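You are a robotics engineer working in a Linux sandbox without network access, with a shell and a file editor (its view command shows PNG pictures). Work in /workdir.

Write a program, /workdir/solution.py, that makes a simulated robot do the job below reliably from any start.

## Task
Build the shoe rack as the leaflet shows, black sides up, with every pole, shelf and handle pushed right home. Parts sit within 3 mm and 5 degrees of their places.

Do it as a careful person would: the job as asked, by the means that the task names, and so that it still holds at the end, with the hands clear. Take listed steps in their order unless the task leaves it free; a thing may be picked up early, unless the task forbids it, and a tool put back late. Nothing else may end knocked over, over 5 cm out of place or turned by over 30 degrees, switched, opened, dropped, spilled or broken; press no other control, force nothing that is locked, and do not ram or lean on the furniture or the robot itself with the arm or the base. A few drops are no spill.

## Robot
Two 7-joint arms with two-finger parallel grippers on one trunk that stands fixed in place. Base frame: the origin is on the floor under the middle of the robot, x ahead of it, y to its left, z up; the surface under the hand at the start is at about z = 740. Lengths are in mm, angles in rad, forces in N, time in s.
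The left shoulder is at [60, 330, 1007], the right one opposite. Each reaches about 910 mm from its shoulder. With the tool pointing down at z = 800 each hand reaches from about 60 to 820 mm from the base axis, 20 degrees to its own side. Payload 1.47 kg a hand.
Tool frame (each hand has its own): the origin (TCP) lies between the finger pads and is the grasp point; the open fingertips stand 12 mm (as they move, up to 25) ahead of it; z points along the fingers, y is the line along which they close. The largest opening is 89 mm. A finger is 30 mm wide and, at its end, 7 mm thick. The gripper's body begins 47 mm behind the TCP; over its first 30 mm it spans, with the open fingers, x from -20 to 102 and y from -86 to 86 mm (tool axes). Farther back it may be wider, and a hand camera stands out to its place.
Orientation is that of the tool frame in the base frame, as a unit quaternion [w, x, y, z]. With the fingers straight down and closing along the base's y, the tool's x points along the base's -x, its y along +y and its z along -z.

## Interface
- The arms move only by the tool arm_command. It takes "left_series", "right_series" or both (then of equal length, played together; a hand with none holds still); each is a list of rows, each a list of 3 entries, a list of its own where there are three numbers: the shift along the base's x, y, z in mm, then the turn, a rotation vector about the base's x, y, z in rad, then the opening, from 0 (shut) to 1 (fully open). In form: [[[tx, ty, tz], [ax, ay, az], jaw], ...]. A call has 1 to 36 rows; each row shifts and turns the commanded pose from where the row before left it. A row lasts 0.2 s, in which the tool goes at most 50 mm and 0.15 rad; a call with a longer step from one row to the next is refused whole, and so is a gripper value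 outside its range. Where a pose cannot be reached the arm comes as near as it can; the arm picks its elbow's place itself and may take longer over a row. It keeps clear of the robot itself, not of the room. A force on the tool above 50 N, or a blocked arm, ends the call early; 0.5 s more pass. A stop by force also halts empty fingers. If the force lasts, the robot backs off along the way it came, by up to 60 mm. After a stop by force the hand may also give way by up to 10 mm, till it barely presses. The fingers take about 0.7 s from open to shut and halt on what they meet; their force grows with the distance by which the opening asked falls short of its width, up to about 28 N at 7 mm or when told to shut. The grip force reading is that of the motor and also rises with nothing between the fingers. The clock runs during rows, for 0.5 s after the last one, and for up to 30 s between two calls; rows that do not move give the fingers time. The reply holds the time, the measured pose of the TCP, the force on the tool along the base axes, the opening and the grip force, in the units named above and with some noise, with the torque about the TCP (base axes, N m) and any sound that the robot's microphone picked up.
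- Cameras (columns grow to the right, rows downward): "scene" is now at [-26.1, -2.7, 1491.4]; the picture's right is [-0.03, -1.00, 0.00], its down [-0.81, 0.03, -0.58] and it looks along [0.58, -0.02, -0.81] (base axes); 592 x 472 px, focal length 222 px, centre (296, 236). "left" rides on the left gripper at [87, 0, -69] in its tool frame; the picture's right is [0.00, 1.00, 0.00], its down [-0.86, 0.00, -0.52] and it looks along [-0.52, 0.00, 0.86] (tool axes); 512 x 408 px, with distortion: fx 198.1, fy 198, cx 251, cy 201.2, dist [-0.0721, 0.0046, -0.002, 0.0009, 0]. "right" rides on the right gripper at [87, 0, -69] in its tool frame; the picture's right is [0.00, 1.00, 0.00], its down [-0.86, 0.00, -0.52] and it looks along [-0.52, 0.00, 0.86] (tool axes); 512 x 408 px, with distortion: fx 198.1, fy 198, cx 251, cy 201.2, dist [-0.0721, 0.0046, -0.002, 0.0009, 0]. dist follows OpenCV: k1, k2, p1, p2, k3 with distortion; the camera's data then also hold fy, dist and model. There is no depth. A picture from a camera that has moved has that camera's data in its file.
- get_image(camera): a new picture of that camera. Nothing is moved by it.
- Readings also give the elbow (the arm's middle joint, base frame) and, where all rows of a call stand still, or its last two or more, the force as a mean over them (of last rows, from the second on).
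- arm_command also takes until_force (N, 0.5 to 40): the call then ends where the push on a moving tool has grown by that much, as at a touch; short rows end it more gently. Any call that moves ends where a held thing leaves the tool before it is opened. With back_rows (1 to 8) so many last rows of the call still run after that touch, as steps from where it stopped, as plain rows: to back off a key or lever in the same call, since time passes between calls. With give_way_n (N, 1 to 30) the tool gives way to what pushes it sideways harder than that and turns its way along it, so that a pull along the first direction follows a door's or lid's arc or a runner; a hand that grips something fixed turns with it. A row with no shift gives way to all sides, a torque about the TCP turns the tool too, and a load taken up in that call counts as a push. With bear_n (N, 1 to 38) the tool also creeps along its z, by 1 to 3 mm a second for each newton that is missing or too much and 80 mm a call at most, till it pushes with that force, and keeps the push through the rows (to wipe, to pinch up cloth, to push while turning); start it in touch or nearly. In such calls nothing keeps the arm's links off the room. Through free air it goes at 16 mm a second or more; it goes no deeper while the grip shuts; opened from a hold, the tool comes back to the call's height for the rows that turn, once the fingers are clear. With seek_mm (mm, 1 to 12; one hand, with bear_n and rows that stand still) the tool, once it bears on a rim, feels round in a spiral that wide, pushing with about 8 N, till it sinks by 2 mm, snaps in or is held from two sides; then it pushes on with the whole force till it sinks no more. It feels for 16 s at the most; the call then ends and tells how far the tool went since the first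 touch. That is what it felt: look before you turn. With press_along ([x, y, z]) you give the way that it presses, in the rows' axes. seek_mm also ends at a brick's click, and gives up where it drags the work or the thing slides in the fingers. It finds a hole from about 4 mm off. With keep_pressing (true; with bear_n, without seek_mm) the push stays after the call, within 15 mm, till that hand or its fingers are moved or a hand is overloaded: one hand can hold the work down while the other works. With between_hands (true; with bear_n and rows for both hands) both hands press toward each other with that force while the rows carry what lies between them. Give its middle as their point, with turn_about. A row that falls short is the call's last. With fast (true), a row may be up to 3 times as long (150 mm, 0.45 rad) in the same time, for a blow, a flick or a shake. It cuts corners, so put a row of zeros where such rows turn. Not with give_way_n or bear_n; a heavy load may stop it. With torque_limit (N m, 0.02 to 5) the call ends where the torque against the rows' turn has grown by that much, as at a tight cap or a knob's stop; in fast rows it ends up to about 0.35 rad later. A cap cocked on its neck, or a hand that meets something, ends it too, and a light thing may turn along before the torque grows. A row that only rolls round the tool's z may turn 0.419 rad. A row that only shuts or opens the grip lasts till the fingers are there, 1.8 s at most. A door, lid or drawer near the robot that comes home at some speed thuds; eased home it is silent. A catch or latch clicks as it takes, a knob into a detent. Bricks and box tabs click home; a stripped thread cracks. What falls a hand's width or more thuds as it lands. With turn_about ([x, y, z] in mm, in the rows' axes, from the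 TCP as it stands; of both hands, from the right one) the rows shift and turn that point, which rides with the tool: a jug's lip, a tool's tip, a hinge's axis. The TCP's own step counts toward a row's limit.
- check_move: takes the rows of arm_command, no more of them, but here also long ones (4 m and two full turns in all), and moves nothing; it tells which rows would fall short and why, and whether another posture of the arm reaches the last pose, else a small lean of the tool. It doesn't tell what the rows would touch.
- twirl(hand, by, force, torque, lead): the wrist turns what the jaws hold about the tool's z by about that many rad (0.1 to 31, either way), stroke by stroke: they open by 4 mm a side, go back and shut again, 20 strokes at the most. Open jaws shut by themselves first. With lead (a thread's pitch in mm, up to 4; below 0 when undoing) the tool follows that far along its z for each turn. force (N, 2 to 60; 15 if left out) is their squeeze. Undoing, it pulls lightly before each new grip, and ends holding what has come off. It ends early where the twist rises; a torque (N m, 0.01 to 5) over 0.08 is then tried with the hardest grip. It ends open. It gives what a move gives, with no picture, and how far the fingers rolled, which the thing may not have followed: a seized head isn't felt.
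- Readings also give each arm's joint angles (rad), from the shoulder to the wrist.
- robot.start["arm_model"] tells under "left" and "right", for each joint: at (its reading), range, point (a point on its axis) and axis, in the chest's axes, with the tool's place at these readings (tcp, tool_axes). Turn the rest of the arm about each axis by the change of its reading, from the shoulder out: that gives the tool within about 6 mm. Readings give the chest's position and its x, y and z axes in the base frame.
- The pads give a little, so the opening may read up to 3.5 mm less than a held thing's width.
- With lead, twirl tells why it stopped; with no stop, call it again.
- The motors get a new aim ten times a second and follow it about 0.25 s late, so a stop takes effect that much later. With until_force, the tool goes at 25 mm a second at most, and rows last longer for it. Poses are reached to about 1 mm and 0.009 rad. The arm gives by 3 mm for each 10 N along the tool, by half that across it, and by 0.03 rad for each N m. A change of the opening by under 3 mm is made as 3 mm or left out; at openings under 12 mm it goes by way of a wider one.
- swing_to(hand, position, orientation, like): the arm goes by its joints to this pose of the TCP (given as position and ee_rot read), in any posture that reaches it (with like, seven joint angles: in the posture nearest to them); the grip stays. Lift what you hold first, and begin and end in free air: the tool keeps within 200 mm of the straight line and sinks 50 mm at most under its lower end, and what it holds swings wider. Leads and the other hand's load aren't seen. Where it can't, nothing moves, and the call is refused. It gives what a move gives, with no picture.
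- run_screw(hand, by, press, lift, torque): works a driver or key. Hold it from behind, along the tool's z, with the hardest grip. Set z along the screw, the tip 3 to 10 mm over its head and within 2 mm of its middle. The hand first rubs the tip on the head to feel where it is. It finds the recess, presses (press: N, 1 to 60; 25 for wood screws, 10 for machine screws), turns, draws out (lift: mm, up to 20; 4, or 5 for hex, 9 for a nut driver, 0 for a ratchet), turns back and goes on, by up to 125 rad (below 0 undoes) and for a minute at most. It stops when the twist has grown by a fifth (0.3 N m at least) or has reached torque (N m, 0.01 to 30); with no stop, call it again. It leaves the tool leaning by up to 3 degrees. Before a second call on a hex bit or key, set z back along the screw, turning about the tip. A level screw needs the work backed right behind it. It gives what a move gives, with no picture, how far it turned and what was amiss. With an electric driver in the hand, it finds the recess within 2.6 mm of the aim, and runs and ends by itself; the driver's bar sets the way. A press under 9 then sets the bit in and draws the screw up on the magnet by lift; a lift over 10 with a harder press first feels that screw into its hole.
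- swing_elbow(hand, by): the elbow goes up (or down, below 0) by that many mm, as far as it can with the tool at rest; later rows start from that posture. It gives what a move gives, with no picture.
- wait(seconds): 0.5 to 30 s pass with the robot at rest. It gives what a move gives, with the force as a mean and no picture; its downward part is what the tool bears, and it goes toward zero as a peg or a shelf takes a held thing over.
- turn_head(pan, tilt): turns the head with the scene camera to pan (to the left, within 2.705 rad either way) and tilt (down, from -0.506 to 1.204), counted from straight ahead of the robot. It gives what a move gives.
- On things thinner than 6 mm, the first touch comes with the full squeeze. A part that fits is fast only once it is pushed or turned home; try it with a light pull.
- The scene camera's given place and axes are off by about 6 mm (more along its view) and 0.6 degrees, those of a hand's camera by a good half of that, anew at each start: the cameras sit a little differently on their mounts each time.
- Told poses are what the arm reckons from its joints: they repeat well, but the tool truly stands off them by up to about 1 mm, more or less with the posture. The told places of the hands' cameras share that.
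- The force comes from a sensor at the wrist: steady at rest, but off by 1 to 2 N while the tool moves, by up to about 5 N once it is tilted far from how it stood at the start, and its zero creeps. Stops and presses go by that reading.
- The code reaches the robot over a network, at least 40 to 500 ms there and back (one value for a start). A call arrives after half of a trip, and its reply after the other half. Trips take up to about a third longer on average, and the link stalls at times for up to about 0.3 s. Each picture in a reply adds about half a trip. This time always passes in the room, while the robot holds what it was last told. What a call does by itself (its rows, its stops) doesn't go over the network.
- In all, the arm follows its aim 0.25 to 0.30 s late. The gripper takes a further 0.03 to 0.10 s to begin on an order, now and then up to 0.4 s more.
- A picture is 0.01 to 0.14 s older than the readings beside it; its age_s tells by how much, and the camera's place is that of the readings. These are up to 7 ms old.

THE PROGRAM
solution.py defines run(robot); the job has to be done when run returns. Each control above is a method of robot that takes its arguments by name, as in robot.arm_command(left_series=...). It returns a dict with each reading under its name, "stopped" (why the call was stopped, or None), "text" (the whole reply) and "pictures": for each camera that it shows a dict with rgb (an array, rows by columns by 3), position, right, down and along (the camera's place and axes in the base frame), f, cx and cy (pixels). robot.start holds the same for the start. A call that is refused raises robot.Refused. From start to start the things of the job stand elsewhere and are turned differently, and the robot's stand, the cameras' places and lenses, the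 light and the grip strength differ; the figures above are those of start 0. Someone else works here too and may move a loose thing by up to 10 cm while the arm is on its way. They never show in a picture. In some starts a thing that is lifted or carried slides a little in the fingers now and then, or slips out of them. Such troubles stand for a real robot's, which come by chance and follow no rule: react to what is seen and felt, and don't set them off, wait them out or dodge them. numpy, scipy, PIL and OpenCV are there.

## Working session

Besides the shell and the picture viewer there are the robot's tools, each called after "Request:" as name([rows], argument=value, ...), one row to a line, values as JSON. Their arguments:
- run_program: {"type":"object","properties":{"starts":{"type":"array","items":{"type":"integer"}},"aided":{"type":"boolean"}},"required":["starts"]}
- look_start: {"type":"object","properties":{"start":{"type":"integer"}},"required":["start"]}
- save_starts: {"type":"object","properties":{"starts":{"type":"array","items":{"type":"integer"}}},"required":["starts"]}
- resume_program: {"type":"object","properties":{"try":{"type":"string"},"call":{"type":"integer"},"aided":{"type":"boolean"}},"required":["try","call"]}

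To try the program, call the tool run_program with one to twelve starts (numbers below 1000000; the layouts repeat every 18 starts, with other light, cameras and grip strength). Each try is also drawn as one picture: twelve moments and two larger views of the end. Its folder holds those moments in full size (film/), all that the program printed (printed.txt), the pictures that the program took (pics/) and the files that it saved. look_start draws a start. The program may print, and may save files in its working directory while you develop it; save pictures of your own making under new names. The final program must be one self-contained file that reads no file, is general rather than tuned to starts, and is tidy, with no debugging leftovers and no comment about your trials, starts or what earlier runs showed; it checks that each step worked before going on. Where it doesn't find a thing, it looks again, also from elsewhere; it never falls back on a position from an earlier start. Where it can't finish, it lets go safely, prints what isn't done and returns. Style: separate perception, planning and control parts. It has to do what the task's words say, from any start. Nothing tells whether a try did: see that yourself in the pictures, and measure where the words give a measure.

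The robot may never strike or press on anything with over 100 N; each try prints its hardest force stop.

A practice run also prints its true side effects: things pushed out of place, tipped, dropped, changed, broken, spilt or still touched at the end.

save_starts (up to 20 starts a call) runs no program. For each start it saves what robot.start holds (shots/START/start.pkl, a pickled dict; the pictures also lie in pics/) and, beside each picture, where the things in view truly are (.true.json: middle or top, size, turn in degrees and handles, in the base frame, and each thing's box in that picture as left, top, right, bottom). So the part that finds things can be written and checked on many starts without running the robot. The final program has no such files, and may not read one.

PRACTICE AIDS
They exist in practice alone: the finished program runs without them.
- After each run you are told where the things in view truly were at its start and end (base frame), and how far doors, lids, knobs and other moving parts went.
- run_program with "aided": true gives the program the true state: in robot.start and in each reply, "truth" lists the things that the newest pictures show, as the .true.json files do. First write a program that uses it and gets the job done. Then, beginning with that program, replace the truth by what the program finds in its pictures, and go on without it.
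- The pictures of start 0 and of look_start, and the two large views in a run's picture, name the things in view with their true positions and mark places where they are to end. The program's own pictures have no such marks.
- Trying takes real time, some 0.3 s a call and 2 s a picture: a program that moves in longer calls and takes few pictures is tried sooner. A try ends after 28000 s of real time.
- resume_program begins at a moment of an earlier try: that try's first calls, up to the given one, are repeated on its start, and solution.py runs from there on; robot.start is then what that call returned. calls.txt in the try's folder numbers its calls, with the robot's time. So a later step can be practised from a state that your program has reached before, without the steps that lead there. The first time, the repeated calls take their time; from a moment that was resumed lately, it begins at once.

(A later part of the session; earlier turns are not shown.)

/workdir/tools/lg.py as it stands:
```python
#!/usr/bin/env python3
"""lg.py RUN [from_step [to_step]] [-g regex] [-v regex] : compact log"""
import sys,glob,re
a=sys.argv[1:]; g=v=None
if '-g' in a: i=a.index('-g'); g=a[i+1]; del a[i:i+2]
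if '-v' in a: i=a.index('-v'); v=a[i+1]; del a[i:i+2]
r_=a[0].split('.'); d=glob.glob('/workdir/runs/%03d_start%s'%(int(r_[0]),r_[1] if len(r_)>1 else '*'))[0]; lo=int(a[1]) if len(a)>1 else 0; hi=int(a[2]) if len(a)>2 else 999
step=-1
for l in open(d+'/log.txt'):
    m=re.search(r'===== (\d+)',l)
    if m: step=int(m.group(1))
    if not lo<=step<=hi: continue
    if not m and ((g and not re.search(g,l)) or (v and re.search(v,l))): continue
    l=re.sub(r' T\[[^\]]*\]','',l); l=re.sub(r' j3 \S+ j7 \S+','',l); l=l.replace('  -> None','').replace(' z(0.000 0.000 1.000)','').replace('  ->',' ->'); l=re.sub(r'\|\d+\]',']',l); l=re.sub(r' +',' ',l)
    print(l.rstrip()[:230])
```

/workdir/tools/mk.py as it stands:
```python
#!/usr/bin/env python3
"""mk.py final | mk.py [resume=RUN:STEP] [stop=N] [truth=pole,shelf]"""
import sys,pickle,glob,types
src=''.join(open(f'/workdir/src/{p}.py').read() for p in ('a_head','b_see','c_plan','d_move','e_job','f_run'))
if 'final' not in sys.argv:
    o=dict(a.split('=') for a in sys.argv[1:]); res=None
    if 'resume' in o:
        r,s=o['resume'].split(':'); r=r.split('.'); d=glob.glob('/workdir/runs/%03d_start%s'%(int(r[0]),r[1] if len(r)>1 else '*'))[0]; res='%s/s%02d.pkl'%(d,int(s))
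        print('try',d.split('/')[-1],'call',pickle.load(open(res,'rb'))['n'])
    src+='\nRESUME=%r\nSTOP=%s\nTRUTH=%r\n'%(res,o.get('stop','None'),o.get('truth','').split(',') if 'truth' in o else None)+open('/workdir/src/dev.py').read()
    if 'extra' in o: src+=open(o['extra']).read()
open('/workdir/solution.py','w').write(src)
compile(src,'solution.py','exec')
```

Request:
run_program(starts=[84,85,86,87,88,89,90,91,92,94,95,97], aided=true)

```text
start 84: the program ran to its end; ended at 340 s after 238 calls; force stops 0; side effects: none; picture: runs/054_start84/film.png
truly, at the start (base frame, mm): cloth shelf middle [498.0, 65.0, 763.0], turned -91.0 degrees; cloth shelf middle [472.0, 522.0, 763.0], turned 0.0 degrees; cloth shelf middle [562.0, -409.0, 763.0], turned -178.0 degrees; steel pole middle [717.0, 195.0, 825.0], turned -97.0 degrees; steel pole middle [713.0, 144.0, 825.0], turned -96.0 degrees; steel pole middle [706.0, 97.0, 825.0], turned -96.0 degrees; steel pole middle [700.0, 47.0, 825.0], turned -96.0 degrees; sleeved panel middle [483.0, 327.0, 812.0], turned -91.0 degrees; sleeved panel middle [510.0, -196.0, 812.0], turned -96.0 degrees; steel pole middle [694.0, -3.0, 825.0], turned -96.0 degrees; steel pole middle [692.0, -51.0, 825.0], turned -96.0 degrees; steel pole middle [687.0, -105.0, 825.0], turned -97.0 degrees; steel pole middle [681.0, -152.0, 825.0], turned -96.0 degrees; sleeved panel middle [484.0, 377.0, 812.0], turned -91.0 degrees; sleeved panel middle [505.0, -246.0, 812.0], turned -96.0 degrees; rack handle middle [294.0, 208.0, 748.0], turned -1.0 degrees
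truly, at the end (base frame, mm): cloth shelf middle [499.0, 62.0, 763.0], turned -91.0 degrees; cloth shelf middle [472.0, 522.0, 763.0], turned 0.0 degrees; cloth shelf middle [562.0, -409.0, 763.0], turned -178.0 degrees; steel pole middle [716.0, 194.0, 825.0], turned -96.0 degrees; steel pole middle [713.0, 144.0, 825.0], turned -96.0 degrees; steel pole middle [602.0, 264.0, 849.0], turned -33.0 degrees; steel pole middle [400.0, 266.0, 850.0], turned -34.0 degrees; sleeved panel middle [516.0, 284.0, 800.0], turned -88.0 degrees; sleeved panel middle [486.0, -170.0, 811.0], turned -95.0 degrees; steel pole middle [395.0, -139.0, 849.0], turned -123.0 degrees; steel pole middle [598.0, -141.0, 849.0], turned -151.0 degrees; steel pole middle [687.0, -105.0, 825.0], turned -97.0 degrees; steel pole middle [681.0, -152.0, 825.0], turned -96.0 degrees; sleeved panel middle [484.0, 377.0, 812.0], turned -91.0 degrees; sleeved panel middle [505.0, -246.0, 812.0], turned -96.0 degrees; rack handle middle [294.0, 208.0, 748.0], turned -1.0 degrees
DROP right 0 1 3 end [ 496.1 -139.6] [([486.0, -170.0, 811.0], -95.0, 11)]
DROP left 0 4 7 end [501.6 266.3] [([516.0, 284.0, 800.0], -88.0, 17)]

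start 85: the program ran to its end; ended at 416 s after 238 calls; force stops 0; side effects: none; picture: runs/054_start85/film.png
truly, at the start (base frame, mm): cloth shelf middle [510.0, -30.0, 763.0], turned -94.0 degrees; cloth shelf middle [441.0, 461.0, 763.0], turned 2.0 degrees; cloth shelf middle [454.0, -497.0, 763.0], turned 0.0 degrees; steel pole middle [676.0, 124.0, 825.0], turned -82.0 degrees; steel pole middle [686.0, 74.0, 825.0], turned -82.0 degrees; steel pole middle [690.0, 27.0, 825.0], turned -82.0 degrees; steel pole middle [696.0, -23.0, 825.0], turned -82.0 degrees; sleeved panel middle [487.0, 245.0, 812.0], turned -99.0 degrees; sleeved panel middle [612.0, -294.0, 812.0], turned -86.0 degrees; steel pole middle [703.0, -73.0, 825.0], turned -82.0 degrees; steel pole middle [712.0, -120.0, 825.0], turned -82.0 degrees; steel pole middle [721.0, -173.0, 825.0], turned -82.0 degrees; steel pole middle [727.0, -221.0, 825.0], turned -82.0 degrees; sleeved panel middle [494.0, 294.0, 812.0], turned -99.0 degrees; sleeved panel middle [615.0, -344.0, 812.0], turned -86.0 degrees; rack handle middle [286.0, 122.0, 748.0], turned -9.0 degrees
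truly, at the end (base frame, mm): cloth shelf middle [511.0, -30.0, 763.0], turned -93.0 degrees; cloth shelf middle [441.0, 461.0, 763.0], turned 2.0 degrees; cloth shelf middle [454.0, -497.0, 763.0], turned 0.0 degrees; steel pole middle [676.0, 124.0, 825.0], turned -82.0 degrees; steel pole middle [686.0, 74.0, 825.0], turned -82.0 degrees; steel pole middle [624.0, 167.0, 849.0], turned -42.0 degrees; steel pole middle [421.0, 178.0, 850.0], turned -46.0 degrees; sleeved panel middle [484.0, 191.0, 801.0], turned -97.0 degrees; sleeved panel middle [473.0, -254.0, 795.0], turned -82.0 degrees; steel pole middle [397.0, -226.0, 849.0], turned -136.0 degrees; steel pole middle [600.0, -238.0, 849.0], turned -140.0 degrees; steel pole middle [721.0, -173.0, 825.0], turned -82.0 degrees; steel pole middle [727.0, -221.0, 825.0], turned -82.0 degrees; sleeved panel middle [494.0, 294.0, 812.0], turned -99.0 degrees; sleeved panel middle [615.0, -344.0, 812.0], turned -86.0 degrees; rack handle middle [286.0, 122.0, 748.0], turned -9.0 degrees
DROP right 0 6 10 end [ 496.1 -232.7] [([473.0, -254.0, 795.0], -82.0, 34)]
DROP left 0 2 3 end [521.5 172.5] [([484.0, 191.0, 801.0], -97.0, 14)]

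start 86: the program ran to its end; ended at 390 s after 248 calls; force stops 0; side effects: none; picture: runs/054_start86/film.png
truly, at the start (base frame, mm): cloth shelf middle [488.0, 80.0, 763.0], turned -98.0 degrees; cloth shelf middle [475.0, 555.0, 763.0], turned 0.0 degrees; cloth shelf middle [456.0, -394.0, 763.0], turned 4.0 degrees; steel pole middle [705.0, 163.0, 825.0], turned -94.0 degrees; steel pole middle [704.0, 112.0, 825.0], turned -94.0 degrees; steel pole middle [698.0, 65.0, 825.0], turned -94.0 degrees; steel pole middle [694.0, 15.0, 825.0], turned -94.0 degrees; sleeved panel middle [465.0, 359.0, 812.0], turned -92.0 degrees; sleeved panel middle [484.0, -181.0, 812.0], turned -92.0 degrees; steel pole middle [690.0, -35.0, 825.0], turned -94.0 degrees; steel pole middle [690.0, -83.0, 825.0], turned -94.0 degrees; steel pole middle [687.0, -137.0, 825.0], turned -94.0 degrees; steel pole middle [683.0, -185.0, 825.0], turned -94.0 degrees; sleeved panel middle [467.0, 409.0, 812.0], turned -92.0 degrees; sleeved panel middle [483.0, -231.0, 812.0], turned -92.0 degrees; rack handle middle [279.0, 196.0, 748.0], turned 0.0 degrees
truly, at the end (base frame, mm): cloth shelf middle [490.0, 78.0, 763.0], turned -97.0 degrees; cloth shelf middle [475.0, 555.0, 763.0], turned 0.0 degrees; cloth shelf middle [456.0, -394.0, 763.0], turned 4.0 degrees; steel pole middle [705.0, 162.0, 825.0], turned -94.0 degrees; steel pole middle [704.0, 112.0, 825.0], turned -94.0 degrees; steel pole middle [617.0, 266.0, 849.0], turned -27.0 degrees; steel pole middle [416.0, 291.0, 850.0], turned -44.0 degrees; sleeved panel middle [504.0, 308.0, 803.0], turned -97.0 degrees; sleeved panel middle [463.0, -151.0, 810.0], turned -98.0 degrees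; steel pole middle [363.0, -110.0, 849.0], turned -132.0 degrees; steel pole middle [565.0, -136.0, 849.0], turned -144.0 degrees; steel pole middle [687.0, -137.0, 825.0], turned -94.0 degrees; steel pole middle [683.0, -185.0, 825.0], turned -94.0 degrees; sleeved panel middle [467.0, 409.0, 812.0], turned -92.0 degrees; sleeved panel middle [482.0, -231.0, 812.0], turned -92.0 degrees; rack handle middle [279.0, 196.0, 748.0], turned 0.0 degrees
DROP right 0 1 3 end [ 461.5 -122. ] [([463.0, -151.0, 810.0], -98.0, 14)]
DROP left 0 1 4 end [517.2 280.1] [([504.0, 308.0, 803.0], -97.0, 19)]

start 87: the program ran to its end; ended at 365 s after 252 calls; force stops 0; side effects: none; picture: runs/054_start87/film.png
truly, at the start (base frame, mm): cloth shelf middle [467.0, 98.0, 763.0], turned -91.0 degrees; cloth shelf middle [446.0, 572.0, 763.0], turned 1.0 degrees; cloth shelf middle [556.0, -379.0, 763.0], turned -1.0 degrees; steel pole middle [692.0, 140.0, 825.0], turned -94.0 degrees; steel pole middle [690.0, 90.0, 825.0], turned -94.0 degrees; steel pole middle [684.0, 43.0, 825.0], turned -94.0 degrees; steel pole middle [681.0, -8.0, 825.0], turned -94.0 degrees; sleeved panel middle [514.0, 358.0, 812.0], turned -88.0 degrees; sleeved panel middle [500.0, -185.0, 812.0], turned -90.0 degrees; steel pole middle [677.0, -58.0, 825.0], turned -94.0 degrees; steel pole middle [676.0, -106.0, 825.0], turned -94.0 degrees; steel pole middle [673.0, -160.0, 825.0], turned -95.0 degrees; steel pole middle [669.0, -208.0, 825.0], turned -94.0 degrees; sleeved panel middle [512.0, 408.0, 812.0], turned -88.0 degrees; sleeved panel middle [500.0, -235.0, 812.0], turned -90.0 degrees; rack handle middle [270.0, 186.0, 748.0], turned 1.0 degrees
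truly, at the end (base frame, mm): cloth shelf middle [469.0, 99.0, 763.0], turned -90.0 degrees; cloth shelf middle [446.0, 572.0, 763.0], turned 1.0 degrees; cloth shelf middle [556.0, -379.0, 763.0], turned -1.0 degrees; steel pole middle [692.0, 140.0, 825.0], turned -94.0 degrees; steel pole middle [690.0, 90.0, 825.0], turned -94.0 degrees; steel pole middle [571.0, 301.0, 849.0], turned -23.0 degrees; steel pole middle [368.0, 301.0, 850.0], turned -41.0 degrees; sleeved panel middle [464.0, 329.0, 810.0], turned -90.0 degrees; sleeved panel middle [488.0, -125.0, 799.0], turned -96.0 degrees; steel pole middle [366.0, -103.0, 849.0], turned -131.0 degrees; steel pole middle [570.0, -104.0, 849.0], turned -139.0 degrees; steel pole middle [673.0, -160.0, 825.0], turned -95.0 degrees; steel pole middle [669.0, -208.0, 825.0], turned -94.0 degrees; sleeved panel middle [512.0, 408.0, 812.0], turned -88.0 degrees; sleeved panel middle [500.0, -235.0, 812.0], turned -90.0 degrees; rack handle middle [270.0, 186.0, 748.0], turned 1.0 degrees
DROP right 0 2 4 end [ 464.8 -103.8] [([488.0, -125.0, 799.0], -96.0, 24)]
DROP left 0 5 8 end [470.9 302.1] [([464.0, 329.0, 810.0], -90.0, 16)]

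start 88: the program ran to its end; ended at 409 s after 249 calls; force stops 0; side effects: none; picture: runs/054_start88/film.png
truly, at the start (base frame, mm): cloth shelf middle [480.0, -20.0, 763.0], turned -90.0 degrees; cloth shelf middle [481.0, 435.0, 763.0], turned 1.0 degrees; cloth shelf middle [529.0, -478.0, 763.0], turned 0.0 degrees; steel pole middle [666.0, 167.0, 825.0], turned -87.0 degrees; steel pole middle [671.0, 117.0, 825.0], turned -87.0 degrees; steel pole middle [670.0, 70.0, 825.0], turned -87.0 degrees; steel pole middle [673.0, 19.0, 825.0], turned -87.0 degrees; sleeved panel middle [504.0, 231.0, 812.0], turned -87.0 degrees; sleeved panel middle [492.0, -270.0, 812.0], turned -89.0 degrees; steel pole middle [675.0, -31.0, 825.0], turned -87.0 degrees; steel pole middle [680.0, -79.0, 825.0], turned -87.0 degrees; steel pole middle [683.0, -133.0, 825.0], turned -88.0 degrees; steel pole middle [685.0, -181.0, 825.0], turned -87.0 degrees; sleeved panel middle [502.0, 281.0, 812.0], turned -87.0 degrees; sleeved panel middle [493.0, -320.0, 812.0], turned -89.0 degrees; rack handle middle [307.0, 171.0, 748.0], turned 3.0 degrees
truly, at the end (base frame, mm): cloth shelf middle [482.0, -20.0, 763.0], turned -90.0 degrees; cloth shelf middle [481.0, 435.0, 763.0], turned 1.0 degrees; cloth shelf middle [529.0, -478.0, 763.0], turned 0.0 degrees; steel pole middle [666.0, 167.0, 825.0], turned -88.0 degrees; steel pole middle [671.0, 117.0, 825.0], turned -87.0 degrees; steel pole middle [583.0, 183.0, 849.0], turned -29.0 degrees; steel pole middle [380.0, 182.0, 850.0], turned -36.0 degrees; sleeved panel middle [503.0, 232.0, 812.0], turned -87.0 degrees; sleeved panel middle [492.0, -270.0, 812.0], turned -89.0 degrees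; steel pole middle [382.0, -223.0, 849.0], turned -146.0 degrees; steel pole middle [585.0, -222.0, 849.0], turned -146.0 degrees; steel pole middle [683.0, -133.0, 825.0], turned -88.0 degrees; steel pole middle [685.0, -181.0, 825.0], turned -87.0 degrees; sleeved panel middle [502.0, 281.0, 812.0], turned -87.0 degrees; sleeved panel middle [493.0, -320.0, 812.0], turned -89.0 degrees; rack handle middle [307.0, 171.0, 748.0], turned 3.0 degrees
DROP right 0 0 3 end [ 480.4 -222.9] []
DROP left 0 1 7 end [477.4 183.1] []

start 89: the program ran to its end; ended at 406 s after 241 calls; force stops 0; side effects: none; picture: runs/054_start89/film.png
truly, at the start (base frame, mm): cloth shelf middle [530.0, -120.0, 763.0], turned -90.0 degrees; cloth shelf middle [529.0, 360.0, 763.0], turned 1.0 degrees; cloth shelf middle [632.0, -586.0, 763.0], turned -1.0 degrees; steel pole middle [686.0, 28.0, 825.0], turned -79.0 degrees; steel pole middle [699.0, -21.0, 825.0], turned -79.0 degrees; steel pole middle [705.0, -68.0, 825.0], turned -79.0 degrees; steel pole middle [715.0, -118.0, 825.0], turned -79.0 degrees; sleeved panel middle [569.0, 153.0, 812.0], turned -94.0 degrees; sleeved panel middle [624.0, -386.0, 812.0], turned -92.0 degrees; steel pole middle [725.0, -167.0, 825.0], turned -79.0 degrees; steel pole middle [737.0, -214.0, 825.0], turned -79.0 degrees; steel pole middle [749.0, -266.0, 825.0], turned -79.0 degrees; steel pole middle [758.0, -313.0, 825.0], turned -79.0 degrees; sleeved panel middle [572.0, 203.0, 812.0], turned -94.0 degrees; sleeved panel middle [622.0, -436.0, 812.0], turned -92.0 degrees; rack handle middle [337.0, 23.0, 748.0], turned 9.0 degrees
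truly, at the end (base frame, mm): cloth shelf middle [531.0, -120.0, 763.0], turned -90.0 degrees; cloth shelf middle [529.0, 360.0, 763.0], turned 1.0 degrees; cloth shelf middle [632.0, -586.0, 763.0], turned -1.0 degrees; steel pole middle [686.0, 27.0, 825.0], turned -79.0 degrees; steel pole middle [698.0, -21.0, 825.0], turned -79.0 degrees; steel pole middle [631.0, 83.0, 849.0], turned -55.0 degrees; steel pole middle [428.0, 82.0, 850.0], turned -62.0 degrees; sleeved panel middle [548.0, 104.0, 804.0], turned -86.0 degrees; sleeved panel middle [577.0, -350.0, 808.0], turned -92.0 degrees; steel pole middle [431.0, -323.0, 849.0], turned -140.0 degrees; steel pole middle [635.0, -321.0, 849.0], turned -57.0 degrees; steel pole middle [748.0, -266.0, 825.0], turned -79.0 degrees; steel pole middle [757.0, -313.0, 825.0], turned -79.0 degrees; sleeved panel middle [572.0, 203.0, 812.0], turned -94.0 degrees; sleeved panel middle [622.0, -436.0, 812.0], turned -92.0 degrees; rack handle middle [337.0, 23.0, 748.0], turned 9.0 degrees
DROP right 0 1 4 end [ 530.5 -320.4] [([577.0, -350.0, 808.0], -92.0, 24)]
DROP left 0 6 8 end [533.1  85.5] [([548.0, 104.0, 804.0], -86.0, 19)]

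start 90: the program ran to its end; ended at 353 s after 232 calls; force stops 0; side effects: none; picture: runs/054_start90/film.png
truly, at the start (base frame, mm): cloth shelf middle [461.0, -37.0, 763.0], turned -90.0 degrees; cloth shelf middle [470.0, 460.0, 763.0], turned 1.0 degrees; cloth shelf middle [473.0, -503.0, 763.0], turned -1.0 degrees; steel pole middle [667.0, 102.0, 825.0], turned -86.0 degrees; steel pole middle [674.0, 52.0, 825.0], turned -86.0 degrees; steel pole middle [675.0, 5.0, 825.0], turned -86.0 degrees; steel pole middle [679.0, -46.0, 825.0], turned -86.0 degrees; sleeved panel middle [525.0, 258.0, 812.0], turned -88.0 degrees; sleeved panel middle [470.0, -299.0, 812.0], turned -90.0 degrees; steel pole middle [683.0, -96.0, 825.0], turned -86.0 degrees; steel pole middle [689.0, -144.0, 825.0], turned -86.0 degrees; steel pole middle [694.0, -197.0, 825.0], turned -86.0 degrees; steel pole middle [698.0, -245.0, 825.0], turned -86.0 degrees; sleeved panel middle [524.0, 308.0, 812.0], turned -88.0 degrees; sleeved panel middle [470.0, -349.0, 812.0], turned -90.0 degrees; rack handle middle [279.0, 130.0, 748.0], turned -1.0 degrees
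truly, at the end (base frame, mm): cloth shelf middle [463.0, -39.0, 763.0], turned -90.0 degrees; cloth shelf middle [470.0, 460.0, 763.0], turned 1.0 degrees; cloth shelf middle [473.0, -503.0, 763.0], turned -1.0 degrees; steel pole middle [667.0, 102.0, 825.0], turned -86.0 degrees; steel pole middle [674.0, 52.0, 825.0], turned -86.0 degrees; steel pole middle [565.0, 163.0, 849.0], turned -25.0 degrees; steel pole middle [362.0, 164.0, 850.0], turned -53.0 degrees; sleeved panel middle [514.0, 224.0, 774.0], turned -148.0 degrees; sleeved panel middle [458.0, -269.0, 810.0], turned -90.0 degrees; steel pole middle [360.0, -241.0, 849.0], turned -138.0 degrees; steel pole middle [564.0, -241.0, 849.0], turned -141.0 degrees; steel pole middle [694.0, -197.0, 825.0], turned -86.0 degrees; steel pole middle [698.0, -245.0, 825.0], turned -86.0 degrees; sleeved panel middle [524.0, 309.0, 812.0], turned -88.0 degrees; sleeved panel middle [470.0, -349.0, 812.0], turned -90.0 degrees; rack handle middle [279.0, 130.0, 748.0], turned -1.0 degrees
DROP right 0 6 7 end [ 458.8 -240.5] [([458.0, -269.0, 810.0], -90.0, 14)]
DROP left 0 0 4 end [463.5 165.4] [([514.0, 224.0, 774.0], -148.0, 88)]

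start 91: the program ran to its end; ended at 431 s after 241 calls; force stops 0; side effects: none; picture: runs/054_start91/film.png
truly, at the start (base frame, mm): cloth shelf middle [529.0, -8.0, 763.0], turned -88.0 degrees; cloth shelf middle [494.0, 447.0, 763.0], turned 0.0 degrees; cloth shelf middle [534.0, -512.0, 763.0], turned 0.0 degrees; steel pole middle [695.0, 181.0, 825.0], turned -92.0 degrees; steel pole middle [696.0, 131.0, 825.0], turned -92.0 degrees; steel pole middle [692.0, 83.0, 825.0], turned -92.0 degrees; steel pole middle [690.0, 33.0, 825.0], turned -92.0 degrees; sleeved panel middle [543.0, 250.0, 812.0], turned -90.0 degrees; sleeved panel middle [654.0, -283.0, 812.0], turned -83.0 degrees; steel pole middle [689.0, -17.0, 825.0], turned -92.0 degrees; steel pole middle [690.0, -65.0, 825.0], turned -92.0 degrees; steel pole middle [689.0, -119.0, 825.0], turned -92.0 degrees; steel pole middle [687.0, -167.0, 825.0], turned -92.0 degrees; sleeved panel middle [543.0, 300.0, 812.0], turned -90.0 degrees; sleeved panel middle [660.0, -333.0, 812.0], turned -83.0 degrees; rack handle middle [346.0, 129.0, 748.0], turned 3.0 degrees
truly, at the end (base frame, mm): cloth shelf middle [531.0, -8.0, 763.0], turned -88.0 degrees; cloth shelf middle [494.0, 447.0, 763.0], turned 0.0 degrees; cloth shelf middle [534.0, -512.0, 763.0], turned 0.0 degrees; steel pole middle [695.0, 181.0, 825.0], turned -92.0 degrees; steel pole middle [696.0, 131.0, 825.0], turned -92.0 degrees; steel pole middle [626.0, 198.0, 849.0], turned -33.0 degrees; steel pole middle [423.0, 191.0, 850.0], turned -37.0 degrees; sleeved panel middle [543.0, 250.0, 812.0], turned -89.0 degrees; sleeved panel middle [562.0, -261.0, 800.0], turned -84.0 degrees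; steel pole middle [437.0, -214.0, 849.0], turned -130.0 degrees; steel pole middle [640.0, -207.0, 849.0], turned -152.0 degrees; steel pole middle [689.0, -119.0, 825.0], turned -92.0 degrees; steel pole middle [688.0, -167.0, 825.0], turned -92.0 degrees; sleeved panel middle [543.0, 300.0, 812.0], turned -90.0 degrees; sleeved panel middle [660.0, -333.0, 812.0], turned -83.0 degrees; rack handle middle [346.0, 129.0, 748.0], turned 3.0 degrees
DROP right 0 2 5 end [ 534.8 -210.1] [([562.0, -261.0, 800.0], -84.0, 0)]
DROP left 0 2 7 end [525.  195.8] []

start 92: the program ran to its end; ended at 367 s after 256 calls; force stops 0; side effects: none; picture: runs/054_start92/film.png
truly, at the start (base frame, mm): cloth shelf middle [501.0, -74.0, 763.0], turned -92.0 degrees; cloth shelf middle [471.0, 409.0, 763.0], turned 0.0 degrees; cloth shelf middle [472.0, -548.0, 763.0], turned 3.0 degrees; steel pole middle [663.0, 73.0, 825.0], turned -91.0 degrees; steel pole middle [665.0, 22.0, 825.0], turned -91.0 degrees; steel pole middle [662.0, -25.0, 825.0], turned -91.0 degrees; steel pole middle [661.0, -76.0, 825.0], turned -91.0 degrees; sleeved panel middle [476.0, 186.0, 812.0], turned -94.0 degrees; sleeved panel middle [494.0, -333.0, 812.0], turned -92.0 degrees; steel pole middle [660.0, -126.0, 825.0], turned -91.0 degrees; steel pole middle [662.0, -174.0, 825.0], turned -91.0 degrees; steel pole middle [663.0, -228.0, 825.0], turned -91.0 degrees; steel pole middle [662.0, -276.0, 825.0], turned -91.0 degrees; sleeved panel middle [480.0, 236.0, 812.0], turned -94.0 degrees; sleeved panel middle [492.0, -383.0, 812.0], turned -92.0 degrees; rack handle middle [293.0, 71.0, 748.0], turned 0.0 degrees
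truly, at the end (base frame, mm): cloth shelf middle [502.0, -74.0, 763.0], turned -91.0 degrees; cloth shelf middle [471.0, 409.0, 763.0], turned 0.0 degrees; cloth shelf middle [472.0, -548.0, 763.0], turned 3.0 degrees; steel pole middle [663.0, 72.0, 825.0], turned -91.0 degrees; steel pole middle [664.0, 22.0, 825.0], turned -91.0 degrees; steel pole middle [608.0, 125.0, 849.0], turned -50.0 degrees; steel pole middle [406.0, 131.0, 850.0], turned -56.0 degrees; sleeved panel middle [522.0, 153.0, 808.0], turned -91.0 degrees; sleeved panel middle [494.0, -332.0, 812.0], turned -92.0 degrees; steel pole middle [396.0, -274.0, 849.0], turned -149.0 degrees; steel pole middle [599.0, -279.0, 849.0], turned -149.0 degrees; steel pole middle [663.0, -228.0, 825.0], turned -91.0 degrees; steel pole middle [662.0, -276.0, 825.0], turned -91.0 degrees; sleeved panel middle [480.0, 236.0, 812.0], turned -94.0 degrees; sleeved panel middle [492.0, -383.0, 812.0], turned -92.0 degrees; rack handle middle [293.0, 71.0, 748.0], turned 0.0 degrees
(step 7 call 206) right panel on shelf 1: the part slipped out of the right hand
DROP right 0 0 7 end [ 494.5 -276.8] []
DROP left 0 4 7 end [508.8 129. ] [([522.0, 153.0, 808.0], -91.0, 21)]

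start 94: the program ran to its end; ended at 413 s after 284 calls; force stops 0; side effects: none; picture: runs/054_start94/film.png
truly, at the start (base frame, mm): cloth shelf middle [484.0, -45.0, 763.0], turned -90.0 degrees; cloth shelf middle [479.0, 466.0, 763.0], turned 1.0 degrees; cloth shelf middle [490.0, -511.0, 763.0], turned 0.0 degrees; steel pole middle [683.0, 124.0, 825.0], turned -93.0 degrees; steel pole middle [683.0, 73.0, 825.0], turned -92.0 degrees; steel pole middle [678.0, 26.0, 825.0], turned -92.0 degrees; steel pole middle [676.0, -25.0, 825.0], turned -92.0 degrees; sleeved panel middle [494.0, 240.0, 812.0], turned -98.0 degrees; sleeved panel middle [458.0, -301.0, 812.0], turned -91.0 degrees; steel pole middle [674.0, -75.0, 825.0], turned -92.0 degrees; steel pole middle [675.0, -123.0, 825.0], turned -92.0 degrees; steel pole middle [674.0, -177.0, 825.0], turned -93.0 degrees; steel pole middle [672.0, -225.0, 825.0], turned -92.0 degrees; sleeved panel middle [501.0, 290.0, 812.0], turned -98.0 degrees; sleeved panel middle [457.0, -351.0, 812.0], turned -91.0 degrees; rack handle middle [294.0, 97.0, 748.0], turned -4.0 degrees
truly, at the end (base frame, mm): cloth shelf middle [485.0, -47.0, 763.0], turned -89.0 degrees; cloth shelf middle [479.0, 466.0, 763.0], turned 1.0 degrees; cloth shelf middle [490.0, -511.0, 763.0], turned 0.0 degrees; steel pole middle [682.0, 123.0, 825.0], turned -92.0 degrees; steel pole middle [683.0, 73.0, 825.0], turned -92.0 degrees; steel pole middle [585.0, 156.0, 849.0], turned -34.0 degrees; steel pole middle [382.0, 154.0, 850.0], turned -61.0 degrees; sleeved panel middle [537.0, 180.0, 799.0], turned -86.0 degrees; sleeved panel middle [489.0, -292.0, 812.0], turned -90.0 degrees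; steel pole middle [385.0, -251.0, 849.0], turned -151.0 degrees; steel pole middle [589.0, -249.0, 849.0], turned -151.0 degrees; steel pole middle [674.0, -177.0, 825.0], turned -92.0 degrees; steel pole middle [672.0, -225.0, 825.0], turned -92.0 degrees; sleeved panel middle [501.0, 290.0, 812.0], turned -98.0 degrees; sleeved panel middle [457.0, -351.0, 812.0], turned -91.0 degrees; rack handle middle [294.0, 97.0, 748.0], turned -4.0 degrees
(step 2 call 51) checking the right camera: too few sockets of the base shelf were seen
(step 2 call 74) checking the right camera: too few sockets of the base shelf were seen
DROP right 0 2 3 end [ 485.2 -249.3] []
DROP left 0 1 3 end [484.5 156.7] [([537.0, 180.0, 799.0], -86.0, 21)]

start 95: the program ran to its end; ended at 438 s after 247 calls; force stops 0; side effects: none; picture: runs/054_start95/film.png
truly, at the start (base frame, mm): cloth shelf middle [486.0, -18.0, 763.0], turned -89.0 degrees; cloth shelf middle [475.0, 455.0, 763.0], turned 0.0 degrees; cloth shelf middle [662.0, -508.0, 763.0], turned -179.0 degrees; steel pole middle [648.0, 176.0, 825.0], turned -90.0 degrees; steel pole middle [650.0, 125.0, 825.0], turned -90.0 degrees; steel pole middle [648.0, 78.0, 825.0], turned -90.0 degrees; steel pole middle [648.0, 27.0, 825.0], turned -90.0 degrees; sleeved panel middle [562.0, 248.0, 812.0], turned -97.0 degrees; sleeved panel middle [480.0, -287.0, 812.0], turned -85.0 degrees; steel pole middle [648.0, -23.0, 825.0], turned -90.0 degrees; steel pole middle [650.0, -71.0, 825.0], turned -90.0 degrees; steel pole middle [651.0, -125.0, 825.0], turned -90.0 degrees; steel pole middle [651.0, -173.0, 825.0], turned -90.0 degrees; sleeved panel middle [568.0, 298.0, 812.0], turned -97.0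 degrees; sleeved panel middle [485.0, -336.0, 812.0], turned -85.0 degrees; rack handle middle [301.0, 123.0, 748.0], turned 3.0 degrees
truly, at the end (base frame, mm): cloth shelf middle [489.0, -19.0, 763.0], turned -89.0 degrees; cloth shelf middle [475.0, 455.0, 763.0], turned 0.0 degrees; cloth shelf middle [662.0, -508.0, 763.0], turned -179.0 degrees; steel pole middle [649.0, 175.0, 825.0], turned -90.0 degrees; steel pole middle [652.0, 125.0, 825.0], turned -90.0 degrees; steel pole middle [587.0, 185.0, 849.0], turned -32.0 degrees; steel pole middle [384.0, 182.0, 850.0], turned -37.0 degrees; sleeved panel middle [453.0, 213.0, 800.0], turned -93.0 degrees; sleeved panel middle [479.0, -287.0, 812.0], turned -85.0 degrees; steel pole middle [390.0, -223.0, 849.0], turned -150.0 degrees; steel pole middle [593.0, -220.0, 849.0], turned -152.0 degrees; steel pole middle [652.0, -125.0, 825.0], turned -90.0 degrees; steel pole middle [652.0, -173.0, 825.0], turned -90.0 degrees; sleeved panel middle [568.0, 298.0, 812.0], turned -97.0 degrees; sleeved panel middle [485.0, -336.0, 812.0], turned -85.0 degrees; rack handle middle [301.0, 123.0, 748.0], turned 3.0 degrees
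DROP right 0 3 7 end [ 489.5 -222.1] []
DROP left 0 7 9 end [485.7 183.9] [([453.0, 213.0, 800.0], -93.0, 0)]

start 97: the program ran to its end; ended at 387 s after 239 calls; force stops 0; side effects: none; picture: runs/054_start97/film.png
truly, at the start (base frame, mm): cloth shelf middle [477.0, -14.0, 763.0], turned -93.0 degrees; cloth shelf middle [475.0, 455.0, 763.0], turned 0.0 degrees; cloth shelf middle [486.0, -493.0, 763.0], turned 0.0 degrees; steel pole middle [647.0, 117.0, 825.0], turned -71.0 degrees; steel pole middle [665.0, 70.0, 825.0], turned -71.0 degrees; steel pole middle [678.0, 25.0, 825.0], turned -71.0 degrees; steel pole middle [695.0, -23.0, 825.0], turned -71.0 degrees; sleeved panel middle [500.0, 247.0, 812.0], turned -85.0 degrees; sleeved panel middle [507.0, -289.0, 812.0], turned -85.0 degrees; steel pole middle [711.0, -70.0, 825.0], turned -71.0 degrees; steel pole middle [729.0, -115.0, 825.0], turned -71.0 degrees; steel pole middle [748.0, -166.0, 825.0], turned -71.0 degrees; steel pole middle [763.0, -211.0, 825.0], turned -71.0 degrees; sleeved panel middle [496.0, 296.0, 812.0], turned -85.0 degrees; sleeved panel middle [512.0, -339.0, 812.0], turned -85.0 degrees; rack handle middle [267.0, 124.0, 748.0], turned 0.0 degrees
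truly, at the end (base frame, mm): cloth shelf middle [478.0, -15.0, 763.0], turned -93.0 degrees; cloth shelf middle [475.0, 455.0, 763.0], turned 0.0 degrees; cloth shelf middle [486.0, -493.0, 763.0], turned 0.0 degrees; steel pole middle [647.0, 117.0, 825.0], turned -71.0 degrees; steel pole middle [665.0, 70.0, 825.0], turned -71.0 degrees; steel pole middle [588.0, 183.0, 849.0], turned -31.0 degrees; steel pole middle [385.0, 192.0, 850.0], turned -35.0 degrees; sleeved panel middle [501.0, 222.0, 811.0], turned -94.0 degrees; sleeved panel middle [494.0, -246.0, 804.0], turned -90.0 degrees; steel pole middle [367.0, -212.0, 849.0], turned -121.0 degrees; steel pole middle [570.0, -221.0, 849.0], turned -46.0 degrees; steel pole middle [747.0, -166.0, 825.0], turned -71.0 degrees; steel pole middle [763.0, -211.0, 825.0], turned -71.0 degrees; sleeved panel middle [496.0, 296.0, 812.0], turned -85.0 degrees; sleeved panel middle [512.0, -339.0, 812.0], turned -85.0 degrees; rack handle middle [267.0, 124.0, 748.0], turned 0.0 degrees
DROP right 0 7 8 end [ 466.7 -217. ] [([494.0, -246.0, 804.0], -90.0, 17)]
DROP left 0 1 3 end [489.  188.4] [([501.0, 222.0, 811.0], -94.0, 10)]
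```

```bash
cd /workdir; sed -i "s/want=int.*/want=1/" tmp/x_drop.py; python3 tools/mk.py extra=tmp/x_drop.py; python3 tools/lg.py 54.94 2 2 -g 'find_sockets|find_shelf_outline|solve|EXC' | cut -c1-200 | head -24
```

```text
[30] ===== 2 checking the right camera
[35] find_shelf_outline -> (<492.8 -29.3 740.0 y0.20>, 0.565)
[35] find_sockets -> {(-1, 1):[384.1 173.6 786. ], (1, 1):[593.9 174.5 786. ]}
[39] find_shelf_outline -> (<493.9 -51.9 740.0 y0.20>, 0.405)
[39] find_sockets -> {(-1, -1):[ 386.5 -255.3 786. ], (1, 1):[595.2 160.6 786. ], (1, -1):[ 596.5 -254.6 786. ]}
[45] find_shelf_outline -> (<474.2 -38.2 740.0 y0.30>, 0.347)
[45] find_sockets -> {(-1, -1):[ 373.6 -242.1 786. ], (1, -1):[ 583.7 -241.3 786. ]}
[48] find_shelf_outline -> (<482.5 -16.2 740.0 y0.15>, 0.422)
[48] find_sockets -> {(-1, 1):[379.1 186.4 786. ]}
[51] find_shelf_outline -> (<495.4 -40.8 740.0 y0.12>, 0.454)
[51] find_sockets -> {(1, -1):[ 598.3 -243.7 786. ]}
[51] EXC Mishap('too few sockets of the base shelf were seen')
[51] ===== 2 checking the right camera
[57] find_shelf_outline -> (<493.7 -29.4 740.0 y0.24>, 0.553)
[57] find_sockets -> {(-1, 1):[384.8 173.3 786. ], (1, 1):[594.6 174.5 786. ]}
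[61] find_shelf_outline -> (<493.4 -51.9 740.0 y0.12>, 0.410)
[61] find_sockets -> {(-1, -1):[ 385.8 -255.3 786. ], (1, 1):[595.1 160. 786. ], (1, -1):[ 595.7 -254.9 786. ]}
[68] find_shelf_outline -> (<474.2 -37.9 740.0 y0.31>, 0.371)
[68] find_sockets -> {(-1, -1):[ 373.5 -241.8 786. ], (1, -1):[ 583.9 -241.1 786. ]}
[71] find_shelf_outline -> (<483.3 -16.4 740.0 y0.07>, 0.362)
[71] find_sockets -> {(-1, 1):[379.9 185.8 786. ]}
[74] find_shelf_outline -> (<495.3 -41.2 740.0 y0.03>, 0.434)
[74] find_sockets -> {(1, -1):[ 598. -244.2 786. ]}
[74] EXC Mishap('too few sockets of the base shelf were seen')
```

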